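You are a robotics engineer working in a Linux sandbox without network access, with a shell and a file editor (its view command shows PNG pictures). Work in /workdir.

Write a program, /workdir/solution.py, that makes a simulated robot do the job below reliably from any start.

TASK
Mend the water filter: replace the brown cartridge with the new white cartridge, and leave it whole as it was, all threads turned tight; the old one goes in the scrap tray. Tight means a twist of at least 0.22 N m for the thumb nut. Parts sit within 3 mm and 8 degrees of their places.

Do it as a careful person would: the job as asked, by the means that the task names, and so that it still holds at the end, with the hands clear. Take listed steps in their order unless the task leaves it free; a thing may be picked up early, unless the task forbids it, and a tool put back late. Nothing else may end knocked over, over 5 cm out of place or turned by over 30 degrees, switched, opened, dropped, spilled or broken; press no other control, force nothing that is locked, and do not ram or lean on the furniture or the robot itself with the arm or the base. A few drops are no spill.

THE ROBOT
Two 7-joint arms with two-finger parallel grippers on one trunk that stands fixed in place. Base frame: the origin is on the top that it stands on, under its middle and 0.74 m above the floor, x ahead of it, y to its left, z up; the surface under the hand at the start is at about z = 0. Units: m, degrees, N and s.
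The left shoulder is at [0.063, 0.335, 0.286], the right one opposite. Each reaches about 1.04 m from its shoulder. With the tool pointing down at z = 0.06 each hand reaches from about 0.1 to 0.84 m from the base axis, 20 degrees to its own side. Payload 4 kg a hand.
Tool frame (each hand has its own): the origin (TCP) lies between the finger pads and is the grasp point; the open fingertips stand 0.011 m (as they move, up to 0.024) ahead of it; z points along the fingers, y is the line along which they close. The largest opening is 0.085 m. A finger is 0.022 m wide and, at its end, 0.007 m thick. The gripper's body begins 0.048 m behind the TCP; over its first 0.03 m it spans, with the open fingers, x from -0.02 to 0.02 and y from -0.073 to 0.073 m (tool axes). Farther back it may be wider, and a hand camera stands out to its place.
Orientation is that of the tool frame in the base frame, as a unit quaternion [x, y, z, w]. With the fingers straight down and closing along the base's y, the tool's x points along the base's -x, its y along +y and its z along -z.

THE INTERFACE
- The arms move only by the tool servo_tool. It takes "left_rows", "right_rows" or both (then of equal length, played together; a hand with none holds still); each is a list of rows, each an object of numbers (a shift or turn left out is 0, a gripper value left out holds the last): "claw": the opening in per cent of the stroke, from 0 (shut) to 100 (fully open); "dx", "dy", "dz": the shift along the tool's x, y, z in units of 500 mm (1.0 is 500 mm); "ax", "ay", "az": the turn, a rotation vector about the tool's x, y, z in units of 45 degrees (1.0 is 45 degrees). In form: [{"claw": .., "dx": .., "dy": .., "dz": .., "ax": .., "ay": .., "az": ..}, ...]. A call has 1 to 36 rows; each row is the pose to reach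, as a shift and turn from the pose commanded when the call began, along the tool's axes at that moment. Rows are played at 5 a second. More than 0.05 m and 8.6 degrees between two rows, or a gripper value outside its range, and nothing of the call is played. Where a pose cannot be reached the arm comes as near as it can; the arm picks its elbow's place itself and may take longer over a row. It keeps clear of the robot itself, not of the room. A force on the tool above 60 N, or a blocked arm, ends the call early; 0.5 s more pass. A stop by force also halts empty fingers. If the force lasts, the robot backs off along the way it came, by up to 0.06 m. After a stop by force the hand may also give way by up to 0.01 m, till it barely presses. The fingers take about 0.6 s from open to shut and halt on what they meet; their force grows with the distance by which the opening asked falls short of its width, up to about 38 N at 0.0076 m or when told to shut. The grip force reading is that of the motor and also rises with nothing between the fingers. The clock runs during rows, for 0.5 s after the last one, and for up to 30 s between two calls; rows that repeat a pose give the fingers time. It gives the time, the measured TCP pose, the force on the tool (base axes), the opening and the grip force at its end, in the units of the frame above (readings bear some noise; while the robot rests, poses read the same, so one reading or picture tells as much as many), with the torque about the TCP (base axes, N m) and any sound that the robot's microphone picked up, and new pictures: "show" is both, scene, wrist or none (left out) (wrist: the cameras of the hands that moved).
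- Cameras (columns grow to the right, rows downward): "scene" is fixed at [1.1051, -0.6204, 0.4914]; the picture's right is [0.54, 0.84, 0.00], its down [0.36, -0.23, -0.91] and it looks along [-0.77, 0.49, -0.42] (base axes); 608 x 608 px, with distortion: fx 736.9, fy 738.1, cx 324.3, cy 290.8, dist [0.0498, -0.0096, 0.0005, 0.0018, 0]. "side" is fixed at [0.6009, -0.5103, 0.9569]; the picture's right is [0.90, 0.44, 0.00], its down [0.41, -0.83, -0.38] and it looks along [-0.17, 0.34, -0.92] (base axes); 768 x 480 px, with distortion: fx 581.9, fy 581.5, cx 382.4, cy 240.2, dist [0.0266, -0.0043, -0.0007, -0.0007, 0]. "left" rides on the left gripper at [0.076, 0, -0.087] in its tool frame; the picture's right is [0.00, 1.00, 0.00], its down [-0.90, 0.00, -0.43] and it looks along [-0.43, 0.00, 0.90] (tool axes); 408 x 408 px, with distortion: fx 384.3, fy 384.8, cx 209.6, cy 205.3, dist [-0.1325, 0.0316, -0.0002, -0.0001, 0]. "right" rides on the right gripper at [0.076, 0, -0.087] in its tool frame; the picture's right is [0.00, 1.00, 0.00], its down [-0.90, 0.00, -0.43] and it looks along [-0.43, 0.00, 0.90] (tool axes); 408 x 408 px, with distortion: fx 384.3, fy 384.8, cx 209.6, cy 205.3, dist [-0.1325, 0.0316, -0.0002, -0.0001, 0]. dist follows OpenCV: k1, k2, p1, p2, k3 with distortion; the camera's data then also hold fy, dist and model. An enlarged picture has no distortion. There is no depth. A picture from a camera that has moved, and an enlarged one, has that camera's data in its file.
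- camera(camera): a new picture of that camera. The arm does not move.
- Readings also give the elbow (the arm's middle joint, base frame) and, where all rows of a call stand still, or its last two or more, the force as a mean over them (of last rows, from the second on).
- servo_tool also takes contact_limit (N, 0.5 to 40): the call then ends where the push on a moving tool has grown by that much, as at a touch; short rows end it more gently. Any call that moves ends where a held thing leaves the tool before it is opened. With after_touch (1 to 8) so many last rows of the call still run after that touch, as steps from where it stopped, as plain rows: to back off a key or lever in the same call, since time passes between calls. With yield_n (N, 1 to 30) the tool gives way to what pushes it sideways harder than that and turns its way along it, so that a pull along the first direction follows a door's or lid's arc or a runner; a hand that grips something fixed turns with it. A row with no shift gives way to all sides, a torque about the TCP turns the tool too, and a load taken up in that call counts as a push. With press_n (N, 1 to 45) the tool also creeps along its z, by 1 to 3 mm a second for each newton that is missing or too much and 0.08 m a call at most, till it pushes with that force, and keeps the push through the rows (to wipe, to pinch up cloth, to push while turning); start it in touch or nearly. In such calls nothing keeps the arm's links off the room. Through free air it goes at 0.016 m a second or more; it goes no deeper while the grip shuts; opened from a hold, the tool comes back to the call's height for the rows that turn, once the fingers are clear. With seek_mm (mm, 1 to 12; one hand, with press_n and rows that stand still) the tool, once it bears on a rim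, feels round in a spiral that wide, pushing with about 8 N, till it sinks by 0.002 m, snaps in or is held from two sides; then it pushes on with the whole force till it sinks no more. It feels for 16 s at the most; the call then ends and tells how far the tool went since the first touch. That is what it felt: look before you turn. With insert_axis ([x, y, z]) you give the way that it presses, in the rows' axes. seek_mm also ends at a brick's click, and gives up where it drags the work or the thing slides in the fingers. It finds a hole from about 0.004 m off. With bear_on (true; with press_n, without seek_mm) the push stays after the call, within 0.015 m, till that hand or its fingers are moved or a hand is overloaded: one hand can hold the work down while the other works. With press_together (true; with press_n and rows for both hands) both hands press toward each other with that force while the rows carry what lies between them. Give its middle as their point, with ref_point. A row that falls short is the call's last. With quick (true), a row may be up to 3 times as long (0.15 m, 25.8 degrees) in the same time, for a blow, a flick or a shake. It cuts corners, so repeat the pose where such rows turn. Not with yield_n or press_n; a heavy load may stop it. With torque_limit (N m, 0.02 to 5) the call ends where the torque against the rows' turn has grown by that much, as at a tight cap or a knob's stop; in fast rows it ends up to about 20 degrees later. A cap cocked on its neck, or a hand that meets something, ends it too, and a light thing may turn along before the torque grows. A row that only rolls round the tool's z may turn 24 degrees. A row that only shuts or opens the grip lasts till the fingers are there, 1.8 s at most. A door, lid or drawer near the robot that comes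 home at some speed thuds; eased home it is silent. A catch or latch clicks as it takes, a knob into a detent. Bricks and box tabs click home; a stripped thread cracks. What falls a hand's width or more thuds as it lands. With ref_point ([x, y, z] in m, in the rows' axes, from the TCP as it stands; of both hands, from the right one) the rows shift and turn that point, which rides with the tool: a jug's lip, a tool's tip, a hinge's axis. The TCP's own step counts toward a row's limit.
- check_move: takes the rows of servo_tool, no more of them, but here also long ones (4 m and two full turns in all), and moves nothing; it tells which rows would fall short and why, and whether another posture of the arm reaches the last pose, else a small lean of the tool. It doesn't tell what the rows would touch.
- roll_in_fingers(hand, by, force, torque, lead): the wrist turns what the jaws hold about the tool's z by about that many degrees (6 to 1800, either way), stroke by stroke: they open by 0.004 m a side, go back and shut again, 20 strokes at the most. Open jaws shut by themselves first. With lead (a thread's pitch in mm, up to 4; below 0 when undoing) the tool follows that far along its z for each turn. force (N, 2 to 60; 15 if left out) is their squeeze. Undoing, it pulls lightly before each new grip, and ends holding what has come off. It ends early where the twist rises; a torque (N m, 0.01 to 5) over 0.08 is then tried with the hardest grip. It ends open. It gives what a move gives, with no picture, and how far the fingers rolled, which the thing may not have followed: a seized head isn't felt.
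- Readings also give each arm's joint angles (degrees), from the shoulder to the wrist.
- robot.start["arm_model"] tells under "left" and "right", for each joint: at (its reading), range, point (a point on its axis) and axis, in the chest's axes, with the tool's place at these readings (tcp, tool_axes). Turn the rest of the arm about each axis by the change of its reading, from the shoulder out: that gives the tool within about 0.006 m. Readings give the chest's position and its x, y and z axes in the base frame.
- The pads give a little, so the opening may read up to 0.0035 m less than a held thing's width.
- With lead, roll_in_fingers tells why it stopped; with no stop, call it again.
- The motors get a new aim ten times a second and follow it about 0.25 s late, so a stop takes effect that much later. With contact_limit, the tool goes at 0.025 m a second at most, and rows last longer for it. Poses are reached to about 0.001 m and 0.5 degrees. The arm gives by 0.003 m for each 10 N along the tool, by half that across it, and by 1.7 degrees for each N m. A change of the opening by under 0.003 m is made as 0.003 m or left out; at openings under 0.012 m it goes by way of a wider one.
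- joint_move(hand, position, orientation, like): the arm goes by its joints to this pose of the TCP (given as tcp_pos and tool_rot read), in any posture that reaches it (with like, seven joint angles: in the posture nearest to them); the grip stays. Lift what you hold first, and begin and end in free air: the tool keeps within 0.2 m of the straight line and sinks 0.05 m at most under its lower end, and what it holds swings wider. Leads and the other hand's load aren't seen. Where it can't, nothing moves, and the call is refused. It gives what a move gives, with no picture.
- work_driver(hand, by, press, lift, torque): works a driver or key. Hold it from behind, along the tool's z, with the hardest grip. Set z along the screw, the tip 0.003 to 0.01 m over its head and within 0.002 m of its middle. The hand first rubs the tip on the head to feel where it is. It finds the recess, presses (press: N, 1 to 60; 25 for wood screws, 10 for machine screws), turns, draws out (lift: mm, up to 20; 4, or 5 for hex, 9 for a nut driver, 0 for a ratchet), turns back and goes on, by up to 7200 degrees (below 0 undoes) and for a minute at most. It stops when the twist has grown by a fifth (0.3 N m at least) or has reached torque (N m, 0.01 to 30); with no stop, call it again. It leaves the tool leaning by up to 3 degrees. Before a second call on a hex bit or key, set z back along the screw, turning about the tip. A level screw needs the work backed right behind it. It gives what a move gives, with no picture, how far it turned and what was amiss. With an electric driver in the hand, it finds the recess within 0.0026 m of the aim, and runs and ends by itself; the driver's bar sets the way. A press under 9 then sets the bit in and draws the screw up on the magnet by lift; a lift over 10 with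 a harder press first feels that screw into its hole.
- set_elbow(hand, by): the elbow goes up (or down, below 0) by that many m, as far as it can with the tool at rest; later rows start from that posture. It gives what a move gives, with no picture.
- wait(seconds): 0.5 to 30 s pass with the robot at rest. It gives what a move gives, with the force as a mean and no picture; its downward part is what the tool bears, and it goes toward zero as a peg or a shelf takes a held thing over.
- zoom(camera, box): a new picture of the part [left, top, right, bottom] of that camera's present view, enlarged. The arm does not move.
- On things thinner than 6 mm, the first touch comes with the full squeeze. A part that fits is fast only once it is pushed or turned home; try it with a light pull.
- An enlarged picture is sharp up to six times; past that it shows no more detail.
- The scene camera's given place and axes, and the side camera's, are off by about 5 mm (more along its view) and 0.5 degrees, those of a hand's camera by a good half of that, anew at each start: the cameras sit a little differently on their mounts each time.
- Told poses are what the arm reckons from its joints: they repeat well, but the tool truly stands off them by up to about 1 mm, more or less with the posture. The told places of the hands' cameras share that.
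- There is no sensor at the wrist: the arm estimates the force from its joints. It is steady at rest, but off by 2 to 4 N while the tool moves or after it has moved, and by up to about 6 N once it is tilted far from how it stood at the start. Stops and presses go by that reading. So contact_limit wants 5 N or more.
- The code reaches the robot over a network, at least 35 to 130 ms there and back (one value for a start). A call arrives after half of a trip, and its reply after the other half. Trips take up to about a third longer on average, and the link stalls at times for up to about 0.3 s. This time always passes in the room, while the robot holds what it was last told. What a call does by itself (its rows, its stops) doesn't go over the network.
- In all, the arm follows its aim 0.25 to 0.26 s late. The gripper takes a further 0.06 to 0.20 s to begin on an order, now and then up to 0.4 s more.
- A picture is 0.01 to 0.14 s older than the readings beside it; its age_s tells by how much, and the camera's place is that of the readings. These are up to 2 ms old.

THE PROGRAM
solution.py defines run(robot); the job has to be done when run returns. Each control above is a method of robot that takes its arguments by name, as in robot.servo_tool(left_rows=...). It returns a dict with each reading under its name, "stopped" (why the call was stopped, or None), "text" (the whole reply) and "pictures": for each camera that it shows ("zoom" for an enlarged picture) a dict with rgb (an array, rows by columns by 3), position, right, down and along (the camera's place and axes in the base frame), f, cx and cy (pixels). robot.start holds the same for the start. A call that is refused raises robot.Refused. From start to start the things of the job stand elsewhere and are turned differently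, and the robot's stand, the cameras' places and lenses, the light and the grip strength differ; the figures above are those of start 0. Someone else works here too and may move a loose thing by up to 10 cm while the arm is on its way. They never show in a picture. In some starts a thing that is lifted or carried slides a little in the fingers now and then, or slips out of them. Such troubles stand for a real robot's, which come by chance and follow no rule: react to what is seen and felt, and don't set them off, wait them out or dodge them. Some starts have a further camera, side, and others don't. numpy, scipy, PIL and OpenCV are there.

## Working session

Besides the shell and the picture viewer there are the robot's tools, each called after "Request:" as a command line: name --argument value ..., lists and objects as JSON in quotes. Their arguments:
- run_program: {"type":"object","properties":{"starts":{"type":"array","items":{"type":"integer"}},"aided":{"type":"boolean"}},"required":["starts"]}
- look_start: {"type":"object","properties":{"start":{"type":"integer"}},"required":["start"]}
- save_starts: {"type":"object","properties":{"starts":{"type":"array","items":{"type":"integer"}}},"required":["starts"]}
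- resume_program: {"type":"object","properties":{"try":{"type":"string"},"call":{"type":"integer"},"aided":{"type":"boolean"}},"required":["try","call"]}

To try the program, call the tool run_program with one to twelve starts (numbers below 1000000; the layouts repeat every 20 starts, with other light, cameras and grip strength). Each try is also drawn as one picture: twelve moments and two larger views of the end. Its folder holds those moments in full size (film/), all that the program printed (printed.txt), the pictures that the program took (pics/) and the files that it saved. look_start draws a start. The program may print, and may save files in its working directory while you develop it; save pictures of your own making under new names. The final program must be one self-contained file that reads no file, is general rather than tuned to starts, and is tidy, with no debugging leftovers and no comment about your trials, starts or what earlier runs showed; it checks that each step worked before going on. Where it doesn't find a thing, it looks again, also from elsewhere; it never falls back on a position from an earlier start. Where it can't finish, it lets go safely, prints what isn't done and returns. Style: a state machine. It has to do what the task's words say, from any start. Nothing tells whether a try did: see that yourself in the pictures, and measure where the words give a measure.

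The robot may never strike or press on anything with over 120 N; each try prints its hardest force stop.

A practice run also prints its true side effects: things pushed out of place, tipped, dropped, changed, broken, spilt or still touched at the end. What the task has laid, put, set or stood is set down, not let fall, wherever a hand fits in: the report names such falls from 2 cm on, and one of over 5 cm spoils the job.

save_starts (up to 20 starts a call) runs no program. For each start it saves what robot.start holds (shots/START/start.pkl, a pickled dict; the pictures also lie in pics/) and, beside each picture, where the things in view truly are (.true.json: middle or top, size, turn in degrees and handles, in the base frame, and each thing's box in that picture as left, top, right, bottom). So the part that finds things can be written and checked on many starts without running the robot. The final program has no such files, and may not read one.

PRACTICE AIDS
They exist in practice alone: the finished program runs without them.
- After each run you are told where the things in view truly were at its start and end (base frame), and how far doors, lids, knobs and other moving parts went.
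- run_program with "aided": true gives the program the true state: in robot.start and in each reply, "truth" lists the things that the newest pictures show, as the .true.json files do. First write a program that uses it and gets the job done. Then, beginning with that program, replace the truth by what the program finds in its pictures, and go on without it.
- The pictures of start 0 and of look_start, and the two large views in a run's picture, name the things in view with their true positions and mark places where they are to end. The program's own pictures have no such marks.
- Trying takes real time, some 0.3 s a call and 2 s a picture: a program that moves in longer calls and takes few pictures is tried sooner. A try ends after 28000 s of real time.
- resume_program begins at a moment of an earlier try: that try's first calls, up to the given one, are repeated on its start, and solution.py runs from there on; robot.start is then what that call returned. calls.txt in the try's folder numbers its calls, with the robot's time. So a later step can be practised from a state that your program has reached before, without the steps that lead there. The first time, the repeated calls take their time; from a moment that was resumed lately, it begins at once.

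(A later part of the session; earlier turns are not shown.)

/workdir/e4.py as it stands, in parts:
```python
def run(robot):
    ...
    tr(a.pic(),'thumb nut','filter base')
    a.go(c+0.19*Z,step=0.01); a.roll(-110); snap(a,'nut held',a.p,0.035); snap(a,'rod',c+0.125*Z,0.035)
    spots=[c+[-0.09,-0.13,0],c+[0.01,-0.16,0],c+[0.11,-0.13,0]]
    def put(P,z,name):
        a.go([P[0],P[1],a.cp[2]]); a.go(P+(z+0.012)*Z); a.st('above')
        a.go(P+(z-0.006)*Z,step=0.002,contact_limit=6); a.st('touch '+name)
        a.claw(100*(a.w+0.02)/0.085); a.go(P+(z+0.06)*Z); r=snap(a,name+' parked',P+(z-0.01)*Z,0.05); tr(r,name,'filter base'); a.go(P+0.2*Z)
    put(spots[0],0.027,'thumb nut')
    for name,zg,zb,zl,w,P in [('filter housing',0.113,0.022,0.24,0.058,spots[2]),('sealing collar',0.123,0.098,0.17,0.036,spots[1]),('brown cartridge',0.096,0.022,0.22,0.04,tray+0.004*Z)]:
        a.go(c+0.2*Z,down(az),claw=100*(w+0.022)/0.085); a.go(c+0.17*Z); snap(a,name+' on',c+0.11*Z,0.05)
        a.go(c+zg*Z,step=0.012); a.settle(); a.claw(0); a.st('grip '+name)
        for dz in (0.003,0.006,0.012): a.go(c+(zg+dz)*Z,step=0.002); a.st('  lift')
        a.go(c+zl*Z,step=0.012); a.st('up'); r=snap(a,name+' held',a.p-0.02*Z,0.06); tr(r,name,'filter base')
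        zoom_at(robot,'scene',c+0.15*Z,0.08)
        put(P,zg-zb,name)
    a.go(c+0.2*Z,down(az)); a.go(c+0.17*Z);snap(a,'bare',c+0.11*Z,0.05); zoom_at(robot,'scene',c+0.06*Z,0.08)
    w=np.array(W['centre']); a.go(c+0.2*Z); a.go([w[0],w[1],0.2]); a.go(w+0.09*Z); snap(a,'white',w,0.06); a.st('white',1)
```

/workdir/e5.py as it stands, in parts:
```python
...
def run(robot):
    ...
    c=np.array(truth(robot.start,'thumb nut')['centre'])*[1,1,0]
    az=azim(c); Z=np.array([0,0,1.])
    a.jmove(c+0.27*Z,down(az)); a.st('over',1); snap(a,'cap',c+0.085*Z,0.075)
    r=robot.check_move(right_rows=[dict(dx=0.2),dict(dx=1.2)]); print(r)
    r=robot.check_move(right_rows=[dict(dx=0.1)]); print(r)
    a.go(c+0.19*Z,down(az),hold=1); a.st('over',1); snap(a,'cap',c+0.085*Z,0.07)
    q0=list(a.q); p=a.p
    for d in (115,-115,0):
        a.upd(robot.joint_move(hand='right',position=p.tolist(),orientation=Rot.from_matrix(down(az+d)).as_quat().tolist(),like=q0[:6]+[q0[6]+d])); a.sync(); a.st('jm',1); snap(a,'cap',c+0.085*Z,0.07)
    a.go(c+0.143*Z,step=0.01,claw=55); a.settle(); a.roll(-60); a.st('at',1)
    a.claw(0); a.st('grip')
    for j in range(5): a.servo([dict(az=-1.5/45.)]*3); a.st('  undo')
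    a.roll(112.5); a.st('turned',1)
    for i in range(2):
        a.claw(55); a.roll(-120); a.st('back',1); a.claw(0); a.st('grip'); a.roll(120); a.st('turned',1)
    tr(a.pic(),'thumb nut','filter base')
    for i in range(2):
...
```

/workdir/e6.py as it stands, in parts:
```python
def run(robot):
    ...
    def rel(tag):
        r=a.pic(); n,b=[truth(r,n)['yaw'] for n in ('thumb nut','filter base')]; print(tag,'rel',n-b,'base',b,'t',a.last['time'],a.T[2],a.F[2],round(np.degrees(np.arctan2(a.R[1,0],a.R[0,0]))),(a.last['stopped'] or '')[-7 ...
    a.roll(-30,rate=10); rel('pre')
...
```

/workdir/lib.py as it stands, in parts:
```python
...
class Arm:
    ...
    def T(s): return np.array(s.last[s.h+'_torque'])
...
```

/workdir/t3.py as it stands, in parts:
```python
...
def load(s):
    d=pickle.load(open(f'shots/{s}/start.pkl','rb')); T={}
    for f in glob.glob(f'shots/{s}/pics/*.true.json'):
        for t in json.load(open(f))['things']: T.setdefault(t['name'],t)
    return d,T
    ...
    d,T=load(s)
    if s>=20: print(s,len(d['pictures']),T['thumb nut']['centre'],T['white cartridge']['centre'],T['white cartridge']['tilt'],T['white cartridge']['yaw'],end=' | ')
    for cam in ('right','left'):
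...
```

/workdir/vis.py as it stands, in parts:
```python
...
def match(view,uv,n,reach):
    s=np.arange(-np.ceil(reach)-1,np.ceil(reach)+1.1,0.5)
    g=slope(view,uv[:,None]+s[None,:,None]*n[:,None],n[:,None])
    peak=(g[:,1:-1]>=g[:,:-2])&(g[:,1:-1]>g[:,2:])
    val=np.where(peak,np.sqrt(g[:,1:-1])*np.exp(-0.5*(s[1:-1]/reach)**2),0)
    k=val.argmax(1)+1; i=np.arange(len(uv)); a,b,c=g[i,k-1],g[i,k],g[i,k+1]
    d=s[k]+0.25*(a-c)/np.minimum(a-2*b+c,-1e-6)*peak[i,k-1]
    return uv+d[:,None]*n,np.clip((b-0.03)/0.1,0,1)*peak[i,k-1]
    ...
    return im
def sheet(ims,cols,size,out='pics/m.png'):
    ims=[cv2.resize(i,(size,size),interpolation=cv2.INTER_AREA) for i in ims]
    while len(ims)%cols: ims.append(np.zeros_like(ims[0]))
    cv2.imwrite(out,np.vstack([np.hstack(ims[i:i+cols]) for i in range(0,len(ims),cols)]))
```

```bash
mkdir -p /workdir/src; cd /workdir; cat > src/a_model.py <<'E'
"""Replace the cartridge of a counter-top water filter, with the right arm.

The filter is a stack on a threaded rod: cartridge, sealing collar, housing, thumb nut.
The program takes the stack apart, stands the old cartridge in the scrap tray, builds the
stack up again round the new one and tightens the nut. Every part is a body of revolution,
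so the hand camera finds it by fitting its outline to the edges in the picture.
"""
import itertools
from dataclasses import dataclass, field
from functools import cached_property
from typing import NamedTuple

import cv2
import numpy as np
from scipy.spatial.transform import Rotation

UP = np.array([0.0, 0.0, 1.0])


# ------------------------------------------------------------------ the things of the job

class Drum(NamedTuple):
    """A cylinder on a part's axis. `edges` names those to look for: top, bottom, sides."""
    radius: float
    low: float
    high: float
    edges: str
    kind: str = "solid"         # solid, clear (hides nothing) or bore
    face: str = None            # colour of its ends
    wall: str = None            # colour of its side


class Pose(NamedTuple):
    """The middle of a part's foot, and the direction from there to its top."""
    foot: np.ndarray
    axis: np.ndarray


@dataclass(frozen=True)
class Part:
    name: str
    shape: tuple
    radius: float
    height: float
    seat: float = 0.0           # height of its foot over the table when it is fitted
    band: tuple = (0.0, 0.0)    # the stretch of its length that the fingers may take
    reversible: bool = False    # both ends are alike


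def cartridge(name, wall):
    shape = (Drum(0.02, 0, 0.076, "tbs", face="white", wall=wall), Drum(0.0047, 0, 0.076, "tb", "bore"))
    return Part(name, shape, 0.02, 0.076, 0.022, (0.0, 0.076), True)


OLD = cartridge("brown cartridge", "brown")
NEW = cartridge("white cartridge", "pale")
COLLAR = Part("sealing collar",
              (Drum(0.018, 0, 0.014, "tbs", face="blue", wall="blue"), Drum(0.0045, 0, 0.014, "tb", "bore")),
              0.018, 0.014, 0.098, (0.0, 0.014), True)
HOUSING = Part("housing",
               (Drum(0.029, 0.09, 0.095, "tb", face="blue"), Drum(0.005, 0.09, 0.095, "tb", "bore"),
                Drum(0.029, 0, 0.09, "bs", "clear")),
               0.029, 0.095, 0.022, (0.0, 0.095))
NUT = Part("thumb nut",
           (Drum(0.0168, 0.005, 0.019, "tbs", face="black", wall="black"), Drum(0.011, 0, 0.005, "bs")),
           0.0168, 0.019, 0.117, (0.005, 0.019))

ROD_TOP = 0.1295
ROD_TIP = (Drum(0.003, ROD_TOP - 0.001, ROD_TOP, "t", "clear"), Drum(0.004, 0.119, ROD_TOP - 0.001, "ts"))
BASE_RIM = (Drum(0.065, 0.003, 0.02, "t"),)
BASE_TOP = 0.022
SPOUT_REACH, SPOUT_TOP = 0.108, 0.078
PITCH = 0.00125
TRAY_FLOOR, TRAY_RIM, TRAY_REACH = 0.004, 0.03, 0.096
BOARD_TOP = 0.01


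def assembly(stack):
    """The filter's base with these parts on its rod, as one body."""
    shape = list(BASE_RIM if NUT in stack else BASE_RIM + ROD_TIP)
    for part in stack:
        shape += [d._replace(low=d.low + part.seat, high=d.high + part.seat,
                             edges=d.edges if part == stack[-1] or (part, d.kind) == (HOUSING, "solid") else "")
                  for d in part.shape]
    return Part("filter", tuple(shape), BASE_RIM[0].radius, NUT.seat + NUT.height)


# ------------------------------------------------------------------ geometry

def unit(v):
    return v / np.maximum(np.linalg.norm(v, axis=-1, keepdims=True), 1e-9)


def heading(degrees):
    return np.array([np.cos(np.radians(degrees)), np.sin(np.radians(degrees)), 0.0])


def bearing(v):
    return np.degrees(np.arctan2(v[1], v[0]))


def turn(axis, degrees):
    return Rotation.from_rotvec(np.asarray(axis, float) * degrees, degrees=True).as_matrix()


def angle_between(a, b):
    return np.degrees(np.arccos(np.clip(a @ b, -1, 1)))


def on_table(point):
    return np.array([point[0], point[1], 0.0])


def ramp(x, zero, one):
    return np.clip((x - zero) / (one - zero), 0, 1)


def middle(part, pose):
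    return pose.foot + pose.axis * part.height / 2


def depth_below_middle(part, axis):
    """How far under its middle a part reaches."""
    return abs(axis[2]) * part.height / 2 + part.radius * np.sqrt(max(0.0, 1 - axis[2] ** 2))


def underside(part, pose):
    return middle(part, pose)[2] - depth_below_middle(part, pose.axis)


def resting(part, place, axis):
    """The pose of a part that rests with its middle over `place`."""
    return Pose(place + UP * depth_below_middle(part, axis) - axis * part.height / 2, axis)


def cross_axes(axis):
    u = unit(np.cross([0.3, 0.9, 0.31], axis))
    return u, np.cross(axis, u)


def surface_points(marks, pose):
    """Points and tangents for rows of (drum, radius, angle, height, runs along the axis)."""
    u, v = cross_axes(pose.axis)
    cos, sin = np.cos(marks[:, 2:3]), np.sin(marks[:, 2:3])
    points = pose.foot + marks[:, 1:2] * (cos * u + sin * v) + marks[:, 3:4] * pose.axis
    return points, np.where(marks[:, 4:5] > 0, pose.axis, cos * v - sin * u)


def hidden(points, eye, shape, pose, own=None):
    """Which points lie behind a solid drum of this shape (other than their own)."""
    result = np.zeros(len(points), bool)
    solids = [(i, d) for i, d in enumerate(shape) if d.kind == "solid"]
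    if own is not None and len(solids) == 1 and len(shape) <= 2:
        return result
    ray = points + (0.2 * np.linspace(0.05, 1, 70) ** 2)[:, None, None] * unit(eye - points) - pose.foot
    height = ray @ pose.axis
    radius = np.sqrt(np.maximum((ray ** 2).sum(-1) - height ** 2, 0))
    for i, drum in solids:
        inside = (radius < drum.radius + 0.0005) & (height > drum.low + 0.0001) & (height < drum.high + 0.0002)
        result |= inside.any(0) & (True if own is None else own != i)
    return result


def eye_in_part(eye, pose):
    """The eye's distance from a part's axis, angle round it and height along it."""
    u, v = cross_axes(pose.axis)
    e = eye - pose.foot
    return np.hypot(e @ u, e @ v), np.arctan2(e @ v, e @ u), e @ pose.axis


def outline(shape, pose, eye, spacing):
    """Marks along the edges of a shape that are seen from `eye`."""
    distance, toward, level = eye_in_part(eye, pose)
    marks = []
    for i, drum in enumerate(shape):
        near_side = np.arccos(min(1.0, drum.radius / max(distance, 1e-6)))
        angles = np.linspace(-np.pi, np.pi, max(14, int(2 * np.pi * drum.radius / spacing)), endpoint=False)
        for letter, height, faces_eye in (("b", drum.low, level < drum.low), ("t", drum.high, level > drum.high)):
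            if letter in drum.edges and (faces_eye or drum.kind != "bore"):
                marks += [(i, drum.radius, toward + a, height, 0) for a in angles if faces_eye or abs(a) < near_side]
        if "s" in drum.edges and near_side > 0:
            marks += [(i, drum.radius, toward + side * near_side, height, 1) for side in (-1, 1)
                      for height in np.arange(drum.low + spacing / 2, drum.high, 1.5 * spacing)]
    marks = np.array(marks).reshape(-1, 5)
    return marks[~hidden(surface_points(marks, pose)[0], eye, shape, pose, marks[:, 0])]


def patches(shape, pose, eye):
    """(colour, points) for the coloured surfaces of a shape that are seen from `eye`."""
    distance, toward, level = eye_in_part(eye, pose)
    for i, drum in enumerate(shape):
        found = []
        if drum.face and drum.edges and not drum.low - 0.2 * distance < level < drum.high + 0.2 * distance:
            height = drum.high if level > drum.high else drum.low
            colour = "pale" if drum.face == "white" and abs(pose.axis[2]) < 0.5 else drum.face
            found.append((colour, [(i, 0.75 * drum.radius, a, height, 0) for a in np.arange(12) * np.pi / 6]))
        if drum.wall and drum.edges and distance > drum.radius + 0.12 * abs(level):
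            colour = "white" if drum.wall == "pale" and abs(pose.axis[2]) < 0.5 else drum.wall
            found.append((colour, [(i, drum.radius, toward + a, drum.low + share * (drum.high - drum.low), 0)
                                   for a in (-0.5, 0, 0.5) for share in (0.3, 0.5, 0.7)]))
        for colour, marks in found:
            points = surface_points(np.array(marks), pose)[0]
            points = points[~hidden(points, eye, shape, pose, np.full(len(points), i))]
            if len(points):
                yield colour, points


def fingertip(gap):
    """How far the fingertips stand ahead of the TCP at this opening."""
    return float(np.interp(gap, [0, 0.034, 0.058, 0.085], [0.024, 0.023, 0.019, 0.011]))


E
cat > src/b_vision.py <<'E'
# ------------------------------------------------------------------ pictures

class Camera:
    """The hand camera at one moment. `mount` corrects its told place (shift, turn)."""

    def __init__(self, data, mount):
        self.data = data
        self.remount(mount)

    def remount(self, mount):
        told = np.array([self.data[key] for key in ("right", "down", "along")], float).T
        self.eye = np.asarray(self.data["position"]) + told @ mount[:3]
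        self.axes = told @ Rotation.from_rotvec(mount[3:]).as_matrix()

    def project(self, points):
        local = (points - self.eye) @ self.axes
        flat = local[..., :2] / np.maximum(local[..., 2:], 1e-3)
        if self.data.get("dist") is not None:
            r2 = np.minimum((flat ** 2).sum(-1, keepdims=True), 1.5)
            flat = flat * (1 + self.data["dist"][0] * r2 + self.data["dist"][1] * r2 ** 2)
        return flat * [self.data["f"], self.data.get("fy") or self.data["f"]] + [self.data["cx"], self.data["cy"]]

    def pixels_per_metre(self, point):
        return self.data["f"] / max((point - self.eye) @ self.axes[:, 2], 0.03)


class View(Camera):
    """A picture of the hand camera, with the hand (TCP, axes, opening) and load that hide a part of it."""

    def __init__(self, data, mount, hand, load=None, wood_tint=None):
        super().__init__(data, mount)
        self.hand, self.load, self.known_tint = hand, load, wood_tint
        self.smooth = cv2.GaussianBlur(np.asarray(data["rgb"], np.float32), (0, 0), 1.0)
        log = np.log(self.smooth + 25)
        self.tone = np.dstack([log.mean(2), 2 * (log[..., 2] - log[..., 0]), 2 * (log[..., 1] - log[..., 0])])

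    @cached_property
    def tints(self):
        """Brightness, blue against red, and green against red."""
        log = np.log(self.smooth + 10)
        return self.smooth.mean(2), log[..., 2] - log[..., 0], log[..., 1] - log[..., 0]

    @cached_property
    def wood_tint(self):
        light, blue, green = self.tints
        wood = (light > 110) & (blue < -0.1) & (blue > -0.8) & (green > 0.65 * blue)
        if self.known_tint is not None or not wood.any():
            return self.known_tint or -0.35
        return float(np.median(blue[wood]))

    @cached_property
    def colours(self):
        """For each colour name, how well each pixel fits it (0 to 1)."""
        light, blue, green = self.tints
        wood = self.wood_tint
        reddish = ramp(green - 0.65 * blue, -0.05, -0.15) * ramp(green, -0.25, -0.4)
        return {
            "blue": ramp(blue, 0.1, 0.35),
            "black": ramp(light, 125, 85) * ramp(abs(blue + 0.1), 0.55, 0.35),
            "white": ramp(blue, 1.15 * wood, 0.7 * wood) * ramp(blue, 0.25, 0.15) * ramp(light, 55, 80),
            "pale": ramp(blue, -0.9, -0.7) * ramp(blue, 0.35, 0.2) * ramp(light, 35, 55),
            "brown": ramp(blue, wood - 0.15, wood - 0.35) * ramp(light, 150, 120),
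            "red": reddish,
            "paper": ramp(blue, 0.65 * wood, 0.5 * wood) * ramp(blue, 0.2, 0.12) * ramp(light, 90, 110),
            "wood": (ramp(blue, 0.35 * wood, 0.5 * wood) * ramp(blue, -1.05, -0.95)
                     * ramp(light, 35, 50) * (1 - reddish)),
        }

    @cached_property
    def plain_wood(self):
        """Wood with no sharp edge on it."""
        steep = np.linalg.norm(np.dstack(np.gradient(self.tone, axis=(0, 1))), axis=2) > 0.07
        return (self.colours["wood"] * ~steep).astype(np.float32)

    def edge_maps(self, slack):
        """For eight directions: is there an edge across that direction within `slack` pixels?"""
        down, right = np.gradient(self.tone, axis=(0, 1))
        slopes = [np.linalg.norm(np.cos(a) * right + np.sin(a) * down, axis=2) for a in np.arange(8) * np.pi / 8]
        disc = cv2.getStructuringElement(cv2.MORPH_ELLIPSE, (2 * slack + 1, 2 * slack + 1))
        return np.array([cv2.dilate(ramp(slopes[i] - slopes[(i + 4) % 8], 0.008, 0.04).astype(np.float32), disc)
                         for i in range(8)])

    @staticmethod
    def sample(image, pixels):
        flat = pixels.reshape(-1, 2).astype(np.float32)
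        padded = np.vstack([flat, np.zeros((512 - len(flat) % 512, 2), np.float32)]).reshape(-1, 512, 2)
        values = cv2.remap(image, padded, None, cv2.INTER_LINEAR, borderMode=cv2.BORDER_REPLICATE)
        return values.reshape(padded.size // 2, -1)[:len(flat)].reshape(pixels.shape[:-1] + image.shape[2:])

    def sees(self, points):
        """Which points (n by 3) lie in the picture, and behind neither a finger nor the load."""
        pixels = self.project(points)
        rows, columns = self.smooth.shape[:2]
        seen = (pixels > 3).all(-1) & (pixels < [columns - 4, rows - 4]).all(-1)
        tcp, axes, gap = self.hand
        eye, local = (self.eye - tcp) @ axes, (points - tcp) @ axes
        for x in (0.013, 0.0, -0.013):
            share = np.clip((x - eye[0]) / np.minimum(local[:, 0] - eye[0], -1e-6), 0, 1)
            at = eye + share[:, None] * (local - eye)
            seen &= ~((abs(at[:, 1]) > gap / 2 - 0.0015) & (abs(at[:, 0]) < 0.0135)
                      & (at[:, 2] < fingertip(gap) + 0.002))
        if self.load:
            part, pose = self.load
            for height in np.linspace(0, part.height, 12):
                to_disc = pose.foot + height * pose.axis - self.eye
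                ray = unit(points - self.eye)
                with np.errstate(divide="ignore", invalid="ignore"):
                    at = ray * ((to_disc @ pose.axis) / (ray @ pose.axis))[:, None]
                    seen &= ~(np.linalg.norm(at - to_disc, axis=1) < part.radius + 0.003)
        return seen

    def edges(self, shape, pose, spacing=0.0015):
        """The marks of a shape's outline that are in sight, their pixels and their normals."""
        marks = outline(shape, pose, self.eye, spacing)
        points, tangents = surface_points(marks, pose)
        seen = self.sees(points)
        pixels = self.project(points[seen])
        along = unit(self.project(points[seen] + 1e-4 * tangents[seen]) - pixels)
        return marks[seen], pixels, along[:, ::-1] * [-1, 1]

    def contrast(self, pixels, normals):
        return np.linalg.norm(self.sample(self.tone, pixels + normals) - self.sample(self.tone, pixels - normals),
                              axis=-1)

    def best_shift(self, pixels, normals, reach):
        """The shift of an outline, up to `reach` pixels, that lays most of it on edges."""
        steps = np.linspace(-reach, reach, 2 * int(min(reach / 1.5, 22) + 1) + 1)
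        shifts = np.stack(np.meshgrid(steps, steps), -1).reshape(-1, 2)
        some = slice(None, None, max(1, len(pixels) // 120))
        width = max(1.0, 0.75 * (steps[1] - steps[0]))
        score = np.minimum(self.contrast(pixels[some] + shifts[:, None], width * normals[some]), 0.3).sum(1)
        return shifts[score.argmax()]

    def nearest_edges(self, pixels, normals, reach):
        """For each pixel the best edge along its normal, and how distinct that is (0 to 1)."""
        steps = np.arange(-np.ceil(reach) - 1, np.ceil(reach) + 1.1, 0.5)
        profile = self.contrast(pixels[:, None] + steps[:, None] * normals[:, None], normals[:, None])
        inner = profile[:, 1:-1]
        peak = (inner >= profile[:, :-2]) & (inner > profile[:, 2:])
        best = (peak * np.sqrt(inner) * np.exp(-0.5 * (steps[1:-1] / reach) ** 2)).argmax(1)
        row = np.arange(len(pixels))
        before, top, after = (profile[row, best + i] for i in range(3))
        found = peak[row, best]
        offset = steps[best + 1] + found * 0.25 * (before - after) / np.minimum(before - 2 * top + after, -1e-6)
        return pixels + offset[:, None] * normals, found * ramp(top, 0.025, 0.1)

    def colour_match(self, shape, pose):
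        """How well the worst fitting surface of a shape has its colour here (0 to 1)."""
        matches = [self.sample(self.colours[colour], self.project(points[seen])).mean()
                   for colour, points in patches(shape, pose, self.eye)
                   for seen in [self.sees(points)] if seen.sum() > 2]
        return float(min(matches, default=1.0))


class Fit(NamedTuple):
    pose: Pose
    values: np.ndarray
    edges: float                # the share of the outline that lies on edges
    colour: float

    @property
    def score(self):
        return self.edges * (0.4 + 0.6 * self.colour)

    @property
    def good(self):
        return self.edges > 0.5 and self.colour > 0.35


def fit_outline(views, shape, pose_of, spreads, search=0.0):
    """Fit a shape to the edges in the views.

    `pose_of` turns a vector of small changes into the shape's pose; `spreads` tells how large each
    change may well be, and `search` how far (m) from the unchanged pose the shape may lie.
    """
    spreads = np.asarray(spreads, float)
    values = np.zeros(len(spreads))
    for step, reach in enumerate((0.002, 0.0015, 0.001, 0.0007, 0.0005, 0.0005)):
        pose, matches = pose_of(values), []
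        for view in views:
            scale = view.pixels_per_metre(pose.foot + pose.axis * shape[0].high)
            marks, pixels, normals = view.edges(shape, pose, max(0.0012, 2.5 / scale))
            if len(marks) < 16:
                return Fit(pose, values, 0.0, 0.0)
            if step == 0 and search:
                pixels = pixels + view.best_shift(pixels, normals, search * scale)
            targets, weights = view.nearest_edges(pixels, normals, max(reach * scale, 1.5))
            matches.append((view, marks, targets, normals / max(0.0005 * scale, 0.9), weights))

        def misses(trial):
            moved = pose_of(trial)
            return np.concatenate([((view.project(surface_points(marks, moved)[0]) - targets) * across).sum(1)
                                   for view, marks, targets, across, _ in matches])

        distinct = np.concatenate([match[-1] for match in matches])
        now = misses(values)
        slopes = np.stack([(misses(values + 0.01 * change) - now) / 0.01 for change in np.diag(spreads)], 1)
        change = np.zeros(len(spreads))
        for round_ in range(5):
            weights = distinct if step == round_ == 0 else distinct / (1 + 2 * (now + slopes @ change) ** 2)
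            change = np.linalg.solve(slopes.T @ (weights[:, None] * slopes) + 2 * np.eye(len(spreads)),
                                     -slopes.T @ (weights * now) - 2 * values / spreads)
        values = values + change * spreads
    share = float((distinct * (abs(misses(values)) < 1)).mean())
    pose = pose_of(values)
    return Fit(pose, values, share, max(view.colour_match(shape, pose) for view in views))


def fit_resting(view, shape, pose, search, height_spread=0.003):
    """Fit a shape that stands or lies near `pose`: it may be shifted, and turned about the vertical."""
    pivot = pose.axis * max(drum.high for drum in shape) / 2

    def pose_of(values):
        swing = turn(UP, values[3])
        return Pose(pose.foot + values[:3] + pivot - swing @ pivot, swing @ pose.axis)

    return fit_outline([view], shape, pose_of, [0.02, 0.02, height_spread, 15], search)


def resting_axes(part, may_lie):
    """The ways in which a part can rest on a level surface."""
    if not may_lie:
        return [UP]
    around = 180 if part.reversible else 360
    lying = [heading(a) for a in np.arange(0, around, 10 if part.height > 0.05 else 20)]
    return [UP] + ([] if part.reversible else [-UP]) + lying


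def detect(view, part, places, may_lie=True):
    """Search the places (points on a surface) for a part; the fits come best first."""
    places = places[view.sees(places + UP * min(part.height / 2, part.radius))]
    if not len(places):
        return []
    scale = view.pixels_per_metre(places.mean(0) + UP * part.height / 2)
    maps = view.edge_maps(max(1, round(0.003 * scale)))
    last = np.array(maps.shape[:0:-1]) - 1
    cells = np.unique(np.floor(places[:, :2] / 0.06), axis=0, return_inverse=True)[1].ravel()
    guesses = []
    for cell, axis in itertools.product(range(cells.max() + 1), resting_axes(part, may_lie)):
        spots = places[cells == cell]
        pose = resting(part, spots.mean(0), axis)
        shifts = (spots - spots.mean(0))[:, None]
        colour = np.ones(len(spots))
        for name, points in patches(part.shape, pose, view.eye):
            colour = np.minimum(colour, view.sample(view.colours[name], view.project(points + shifts)).mean(1))
        likely = colour > 0.3
        if not likely.any():
            continue
        marks, _, normals = view.edges(part.shape, pose, max(0.003, part.radius / 8))
        if len(marks) < 16:
            continue
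        pixels = np.clip(view.project(surface_points(marks, pose)[0] + shifts[likely]).round(), 0, last).astype(int)
        direction = np.round(np.arctan2(normals[:, 1], normals[:, 0]) / (np.pi / 8)).astype(int) % 8
        scores = maps[direction, pixels[..., 1], pixels[..., 0]].mean(1) * (0.5 + 0.5 * colour[likely])
        guesses.append((scores.max(), resting(part, spots[likely][scores.argmax()], axis)))
    guesses.sort(key=lambda guess: -guess[0])
    tried = []
    for _, pose in guesses:
        alike = [p for p in tried if np.linalg.norm(middle(part, p) - middle(part, pose)) < 0.02
                 and angle_between(p.axis, pose.axis) < 25]
        if not alike and len(tried) < 10:
            tried.append(pose)
    return sorted((fit_resting(view, part.shape, pose, 0.004, 0.002) for pose in tried), key=lambda fit: -fit.score)


E
cat > dev.py <<'E'
import pickle,json,glob,time
exec(open('src/a_model.py').read()+open('src/b_vision.py').read())
np.set_printoptions(precision=2,suppress=True,linewidth=170)
def draw(view,shape,pose,im=None,col=(0,255,0)):
    im=np.asarray(view.data['rgb'])[:,:,::-1].copy() if im is None else im
    for p in view.edges(shape,pose)[1]: cv2.circle(im,(int(p[0]*8),int(p[1]*8)),5,col,-1,cv2.LINE_AA,3)
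    return im
def sheet(ims,cols,size,out='pics/m.png'):
    ims=[cv2.resize(i,(size,size),interpolation=cv2.INTER_AREA) for i in ims]
    while len(ims)%cols: ims.append(np.zeros_like(ims[0]))
    cv2.imwrite(out,np.vstack([np.hstack(ims[i:i+cols]) for i in range(0,len(ims),cols)]))
def load(s):
    d=pickle.load(open(f'shots/{s}/start.pkl','rb')); T={}
    for f in glob.glob(f'shots/{s}/pics/*.true.json'):
        for t in json.load(open(f))['things']: T.setdefault(t['name'],t)
    return d,T
E
cat > t4.py <<'E'
from dev import *
def calib(L,idx,c,shape):
    vs=[View(L[i]['pic'],np.zeros(6),(L[i]['p'],L[i]['R'],L[i]['w'])) for i in idx]
    def pose_of(x):
        for v in vs: v.remount(x[3:])
        return Pose(c+x[:3],UP)
    return vs,fit_outline(vs,shape,pose_of,[.01,.01,.0005]+[.003]*3+[.006]*3,0.01)
L=pickle.load(open('runs/007_start2/log.pkl','rb')); c=np.array([0.432,-0.268,0])
import dev
for r in (0.0635,0.064,0.0645,0.065,0.0655):
  for z in (0.016,0.018,0.02,0.022):
    dev.BASE_RIM=(Drum(r,0.003,z,'t'),)
    vs,f=calib(L,range(5),c,assembly([OLD,COLLAR,HOUSING,NUT]).shape)
    print(r,z,round(f.edges,3),round(f.colour,2),f.pose.foot*1000,f.values[3:6]*1000,np.degrees(f.values[6:]))
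dev.BASE_RIM=()
vs,f=calib(L,range(5),c,assembly.__globals__['HOUSING'].shape[:0]+tuple(d._replace(low=d.low+p.seat,high=d.high+p.seat) for p in (HOUSING,NUT) for d in p.shape[:1]))
print('cap only',round(f.edges,3),f.pose.foot*1000,f.values[3:6]*1000,np.degrees(f.values[6:]))
sheet([draw(v,(Drum(0.065,0.003,0.02,'t'),),f.pose) for v in vs[1:4]],3,560)
E
python3 t4.py
```

```text
0.0635 0.016 0.637 1.0 [ 431.77 -268.17    0.01] [0.71 0.23 0.17] [0.   0.2  0.06]
0.0635 0.018 0.673 1.0 [ 431.77 -268.19    0.  ] [0.71 0.31 0.3 ] [0.03 0.2  0.11]
0.0635 0.02 0.737 1.0 [ 431.77 -268.2     0.02] [0.68 0.49 0.54] [0.1  0.21 0.08]
0.0635 0.022 0.798 1.0 [ 431.77 -268.18    0.02] [0.57 0.51 0.41] [0.1  0.24 0.1 ]
0.064 0.016 0.661 1.0 [ 431.8  -268.18    0.03] [0.64 0.87 0.04] [0.21 0.22 0.04]
0.064 0.018 0.717 1.0 [ 431.8  -268.18    0.04] [0.58 1.06 0.2 ] [0.28 0.24 0.03]
0.064 0.02 0.773 1.0 [ 431.81 -268.16    0.04] [0.46 1.17 0.13] [0.31 0.27 0.03]
0.064 0.022 0.829 1.0 [ 431.81 -268.16    0.02] [ 0.39  1.   -0.16] [0.25 0.29 0.08]
0.0645 0.016 0.679 1.0 [ 431.83 -268.17    0.04] [ 0.51  1.68 -0.01] [0.47 0.26 0.03]
0.0645 0.018 0.74 1.0 [ 431.83 -268.16    0.05] [ 0.43  1.82 -0.08] [ 0.52  0.28 -0.01]
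0.0645 0.02 0.795 1.0 [ 431.83 -268.15    0.04] [ 0.29  1.62 -0.43] [0.45 0.32 0.04]
0.0645 0.022 0.758 1.0 [ 431.76 -268.16   -0.01] [0.62 0.04 0.16] [-0.06  0.22  0.15]
0.065 0.016 0.665 1.0 [ 431.8  -268.22    0.  ] [0.3  0.64 0.2 ] [0.14 0.33 0.36]
0.065 0.018 0.724 1.0 [ 431.77 -268.22    0.02] [0.56 0.64 0.46] [0.14 0.24 0.14]
0.065 0.02 0.792 1.0 [ 431.76 -268.18    0.01] [0.56 0.42 0.05] [0.06 0.24 0.11]
0.065 0.022 0.748 1.0 [ 431.77 -268.15   -0.03] [ 0.56  0.09 -0.5 ] [-0.06  0.24  0.13]
0.0655 0.016 0.705 1.0 [ 431.78 -268.19    0.04] [0.57 1.2  0.29] [0.32 0.24 0.06]
0.0655 0.018 0.782 1.0 [ 431.8  -268.18    0.03] [ 0.42  0.93 -0.18] [0.22 0.28 0.05]
0.0655 0.02 0.746 1.0 [ 431.81 -268.13   -0.  ] [ 0.49  0.55 -0.72] [0.09 0.26 0.08]
0.0655 0.022 0.616 1.0 [ 431.79 -268.16   -0.02] [ 0.63  0.41 -1.11] [0.03 0.22 0.02]
cap only 0.931 [ 431.8  -268.18    0.  ] [ 0.61  0.34 -0.1 ] [0.04 0.23 0.09]
```

View /workdir/pics/m.png

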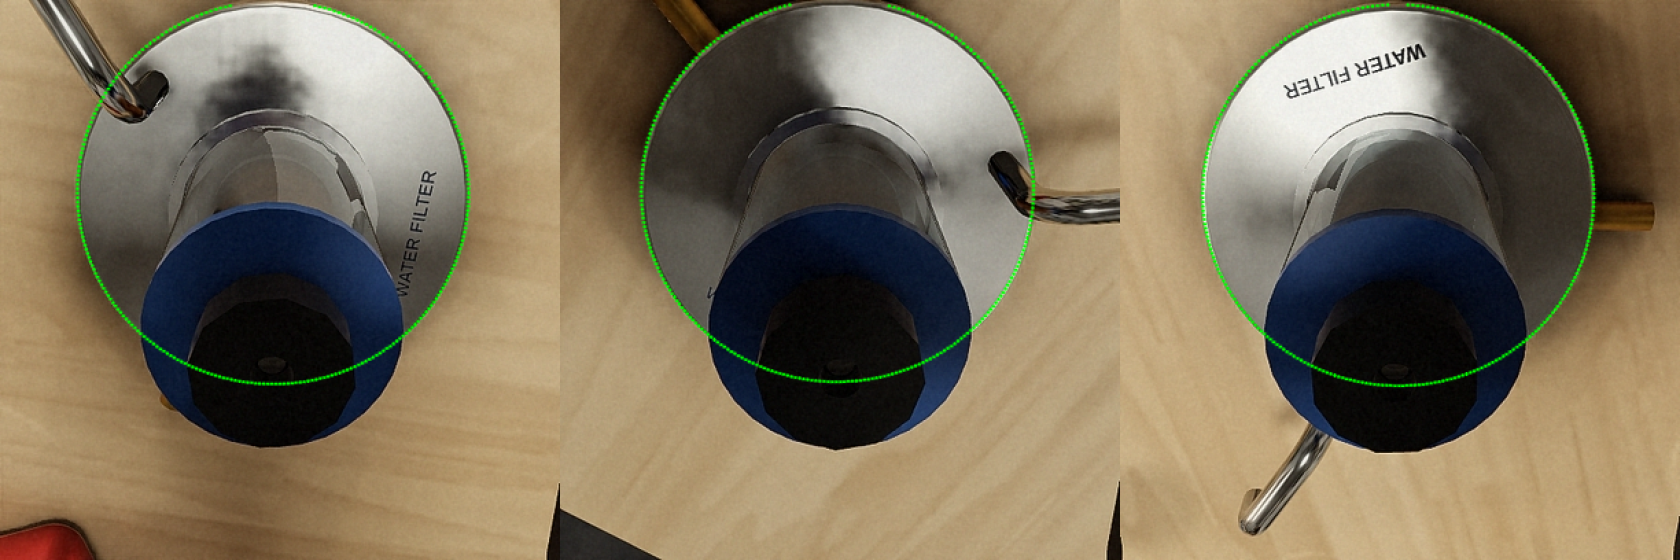

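```bash
cd /workdir; ls; ls src runs; cat src/a_model.py
```

```text
dev.py
e1.py
e2.py
e3.py
e4.py
e5.py
e6.py
lib.py
m4.npy
mk.sh
mont.py
ov.py
pics
runs
shots
solution.py
src
start0
t1.py
t2.py
t3.py
t4.py
vis.py
runs:
002_start0
003_start0
004_start2
005_start4
007_start2
008_start2
009_start2
010_start2
011_start2

src:
a_model.py
b_vision.py
"""Replace the cartridge of a counter-top water filter, with the right arm.

The filter is a stack on a threaded rod: cartridge, sealing collar, housing, thumb nut.
The program takes the stack apart, stands the old cartridge in the scrap tray, builds the
stack up again round the new one and tightens the nut. Every part is a body of revolution,
so the hand camera finds it by fitting its outline to the edges in the picture.
"""
import itertools
from dataclasses import dataclass, field
from functools import cached_property
from typing import NamedTuple

import cv2
import numpy as np
from scipy.spatial.transform import Rotation

UP = np.array([0.0, 0.0, 1.0])


# ------------------------------------------------------------------ the things of the job

class Drum(NamedTuple):
    """A cylinder on a part's axis. `edges` names those to look for: top, bottom, sides."""
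    radius: float
    low: float
    high: float
    edges: str
    kind: str = "solid"         # solid, clear (hides nothing) or bore
    face: str = None            # colour of its ends
    wall: str = None            # colour of its side


class Pose(NamedTuple):
    """The middle of a part's foot, and the direction from there to its top."""
    foot: np.ndarray
    axis: np.ndarray


@dataclass(frozen=True)
class Part:
    name: str
    shape: tuple
    radius: float
    height: float
    seat: float = 0.0           # height of its foot over the table when it is fitted
    band: tuple = (0.0, 0.0)    # the stretch of its length that the fingers may take
    reversible: bool = False    # both ends are alike


def cartridge(name, wall):
    shape = (Drum(0.02, 0, 0.076, "tbs", face="white", wall=wall), Drum(0.0047, 0, 0.076, "tb", "bore"))
    return Part(name, shape, 0.02, 0.076, 0.022, (0.0, 0.076), True)


OLD = cartridge("brown cartridge", "brown")
NEW = cartridge("white cartridge", "pale")
COLLAR = Part("sealing collar",
              (Drum(0.018, 0, 0.014, "tbs", face="blue", wall="blue"), Drum(0.0045, 0, 0.014, "tb", "bore")),
              0.018, 0.014, 0.098, (0.0, 0.014), True)
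HOUSING = Part("housing",
               (Drum(0.029, 0.09, 0.095, "tb", face="blue"), Drum(0.005, 0.09, 0.095, "tb", "bore"),
                Drum(0.029, 0, 0.09, "bs", "clear")),
               0.029, 0.095, 0.022, (0.0, 0.095))
NUT = Part("thumb nut",
           (Drum(0.0168, 0.005, 0.019, "tbs", face="black", wall="black"), Drum(0.011, 0, 0.005, "bs")),
           0.0168, 0.019, 0.117, (0.005, 0.019))

ROD_TOP = 0.1295
ROD_TIP = (Drum(0.003, ROD_TOP - 0.001, ROD_TOP, "t", "clear"), Drum(0.004, 0.119, ROD_TOP - 0.001, "ts"))
BASE_RIM = (Drum(0.065, 0.003, 0.02, "t"),)
BASE_TOP = 0.022
SPOUT_REACH, SPOUT_TOP = 0.108, 0.078
PITCH = 0.00125
TRAY_FLOOR, TRAY_RIM, TRAY_REACH = 0.004, 0.03, 0.096
BOARD_TOP = 0.01


def assembly(stack):
    """The filter's base with these parts on its rod, as one body."""
    shape = list(BASE_RIM if NUT in stack else BASE_RIM + ROD_TIP)
    for part in stack:
        shape += [d._replace(low=d.low + part.seat, high=d.high + part.seat,
                             edges=d.edges if part == stack[-1] or (part, d.kind) == (HOUSING, "solid") else "")
                  for d in part.shape]
    return Part("filter", tuple(shape), BASE_RIM[0].radius, NUT.seat + NUT.height)


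# ------------------------------------------------------------------ geometry

def unit(v):
    return v / np.maximum(np.linalg.norm(v, axis=-1, keepdims=True), 1e-9)


def heading(degrees):
    return np.array([np.cos(np.radians(degrees)), np.sin(np.radians(degrees)), 0.0])


def bearing(v):
    return np.degrees(np.arctan2(v[1], v[0]))


def turn(axis, degrees):
    return Rotation.from_rotvec(np.asarray(axis, float) * degrees, degrees=True).as_matrix()


def angle_between(a, b):
    return np.degrees(np.arccos(np.clip(a @ b, -1, 1)))


def on_table(point):
    return np.array([point[0], point[1], 0.0])


def ramp(x, zero, one):
    return np.clip((x - zero) / (one - zero), 0, 1)


def middle(part, pose):
    return pose.foot + pose.axis * part.height / 2


def depth_below_middle(part, axis):
    """How far under its middle a part reaches."""
    return abs(axis[2]) * part.height / 2 + part.radius * np.sqrt(max(0.0, 1 - axis[2] ** 2))


def underside(part, pose):
    return middle(part, pose)[2] - depth_below_middle(part, pose.axis)


def resting(part, place, axis):
    """The pose of a part that rests with its middle over `place`."""
    return Pose(place + UP * depth_below_middle(part, axis) - axis * part.height / 2, axis)


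def cross_axes(axis):
    u = unit(np.cross([0.3, 0.9, 0.31], axis))
    return u, np.cross(axis, u)


def surface_points(marks, pose):
    """Points and tangents for rows of (drum, radius, angle, height, runs along the axis)."""
    u, v = cross_axes(pose.axis)
    cos, sin = np.cos(marks[:, 2:3]), np.sin(marks[:, 2:3])
    points = pose.foot + marks[:, 1:2] * (cos * u + sin * v) + marks[:, 3:4] * pose.axis
    return points, np.where(marks[:, 4:5] > 0, pose.axis, cos * v - sin * u)


def hidden(points, eye, shape, pose, own=None):
    """Which points lie behind a solid drum of this shape (other than their own)."""
    result = np.zeros(len(points), bool)
    solids = [(i, d) for i, d in enumerate(shape) if d.kind == "solid"]
    if own is not None and len(solids) == 1 and len(shape) <= 2:
        return result
    ray = points + (0.2 * np.linspace(0.05, 1, 70) ** 2)[:, None, None] * unit(eye - points) - pose.foot
    height = ray @ pose.axis
    radius = np.sqrt(np.maximum((ray ** 2).sum(-1) - height ** 2, 0))
    for i, drum in solids:
        inside = (radius < drum.radius + 0.0005) & (height > drum.low + 0.0001) & (height < drum.high + 0.0002)
        result |= inside.any(0) & (True if own is None else own != i)
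    return result


def eye_in_part(eye, pose):
    """The eye's distance from a part's axis, angle round it and height along it."""
    u, v = cross_axes(pose.axis)
    e = eye - pose.foot
    return np.hypot(e @ u, e @ v), np.arctan2(e @ v, e @ u), e @ pose.axis


def outline(shape, pose, eye, spacing):
    """Marks along the edges of a shape that are seen from `eye`."""
    distance, toward, level = eye_in_part(eye, pose)
    marks = []
    for i, drum in enumerate(shape):
        near_side = np.arccos(min(1.0, drum.radius / max(distance, 1e-6)))
        angles = np.linspace(-np.pi, np.pi, max(14, int(2 * np.pi * drum.radius / spacing)), endpoint=False)
        for letter, height, faces_eye in (("b", drum.low, level < drum.low), ("t", drum.high, level > drum.high)):
            if letter in drum.edges and (faces_eye or drum.kind != "bore"):
                marks += [(i, drum.radius, toward + a, height, 0) for a in angles if faces_eye or abs(a) < near_side]
        if "s" in drum.edges and near_side > 0:
            marks += [(i, drum.radius, toward + side * near_side, height, 1) for side in (-1, 1)
                      for height in np.arange(drum.low + spacing / 2, drum.high, 1.5 * spacing)]
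    marks = np.array(marks).reshape(-1, 5)
    return marks[~hidden(surface_points(marks, pose)[0], eye, shape, pose, marks[:, 0])]


def patches(shape, pose, eye):
    """(colour, points) for the coloured surfaces of a shape that are seen from `eye`."""
    distance, toward, level = eye_in_part(eye, pose)
    for i, drum in enumerate(shape):
        found = []
        if drum.face and drum.edges and not drum.low - 0.2 * distance < level < drum.high + 0.2 * distance:
            height = drum.high if level > drum.high else drum.low
            colour = "pale" if drum.face == "white" and abs(pose.axis[2]) < 0.5 else drum.face
            found.append((colour, [(i, 0.75 * drum.radius, a, height, 0) for a in np.arange(12) * np.pi / 6]))
        if drum.wall and drum.edges and distance > drum.radius + 0.12 * abs(level):
            colour = "white" if drum.wall == "pale" and abs(pose.axis[2]) < 0.5 else drum.wall
            found.append((colour, [(i, drum.radius, toward + a, drum.low + share * (drum.high - drum.low), 0)
                                   for a in (-0.5, 0, 0.5) for share in (0.3, 0.5, 0.7)]))
        for colour, marks in found:
            points = surface_points(np.array(marks), pose)[0]
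            points = points[~hidden(points, eye, shape, pose, np.full(len(points), i))]
            if len(points):
                yield colour, points


def fingertip(gap):
    """How far the fingertips stand ahead of the TCP at this opening."""
    return float(np.interp(gap, [0, 0.034, 0.058, 0.085], [0.024, 0.023, 0.019, 0.011]))
```

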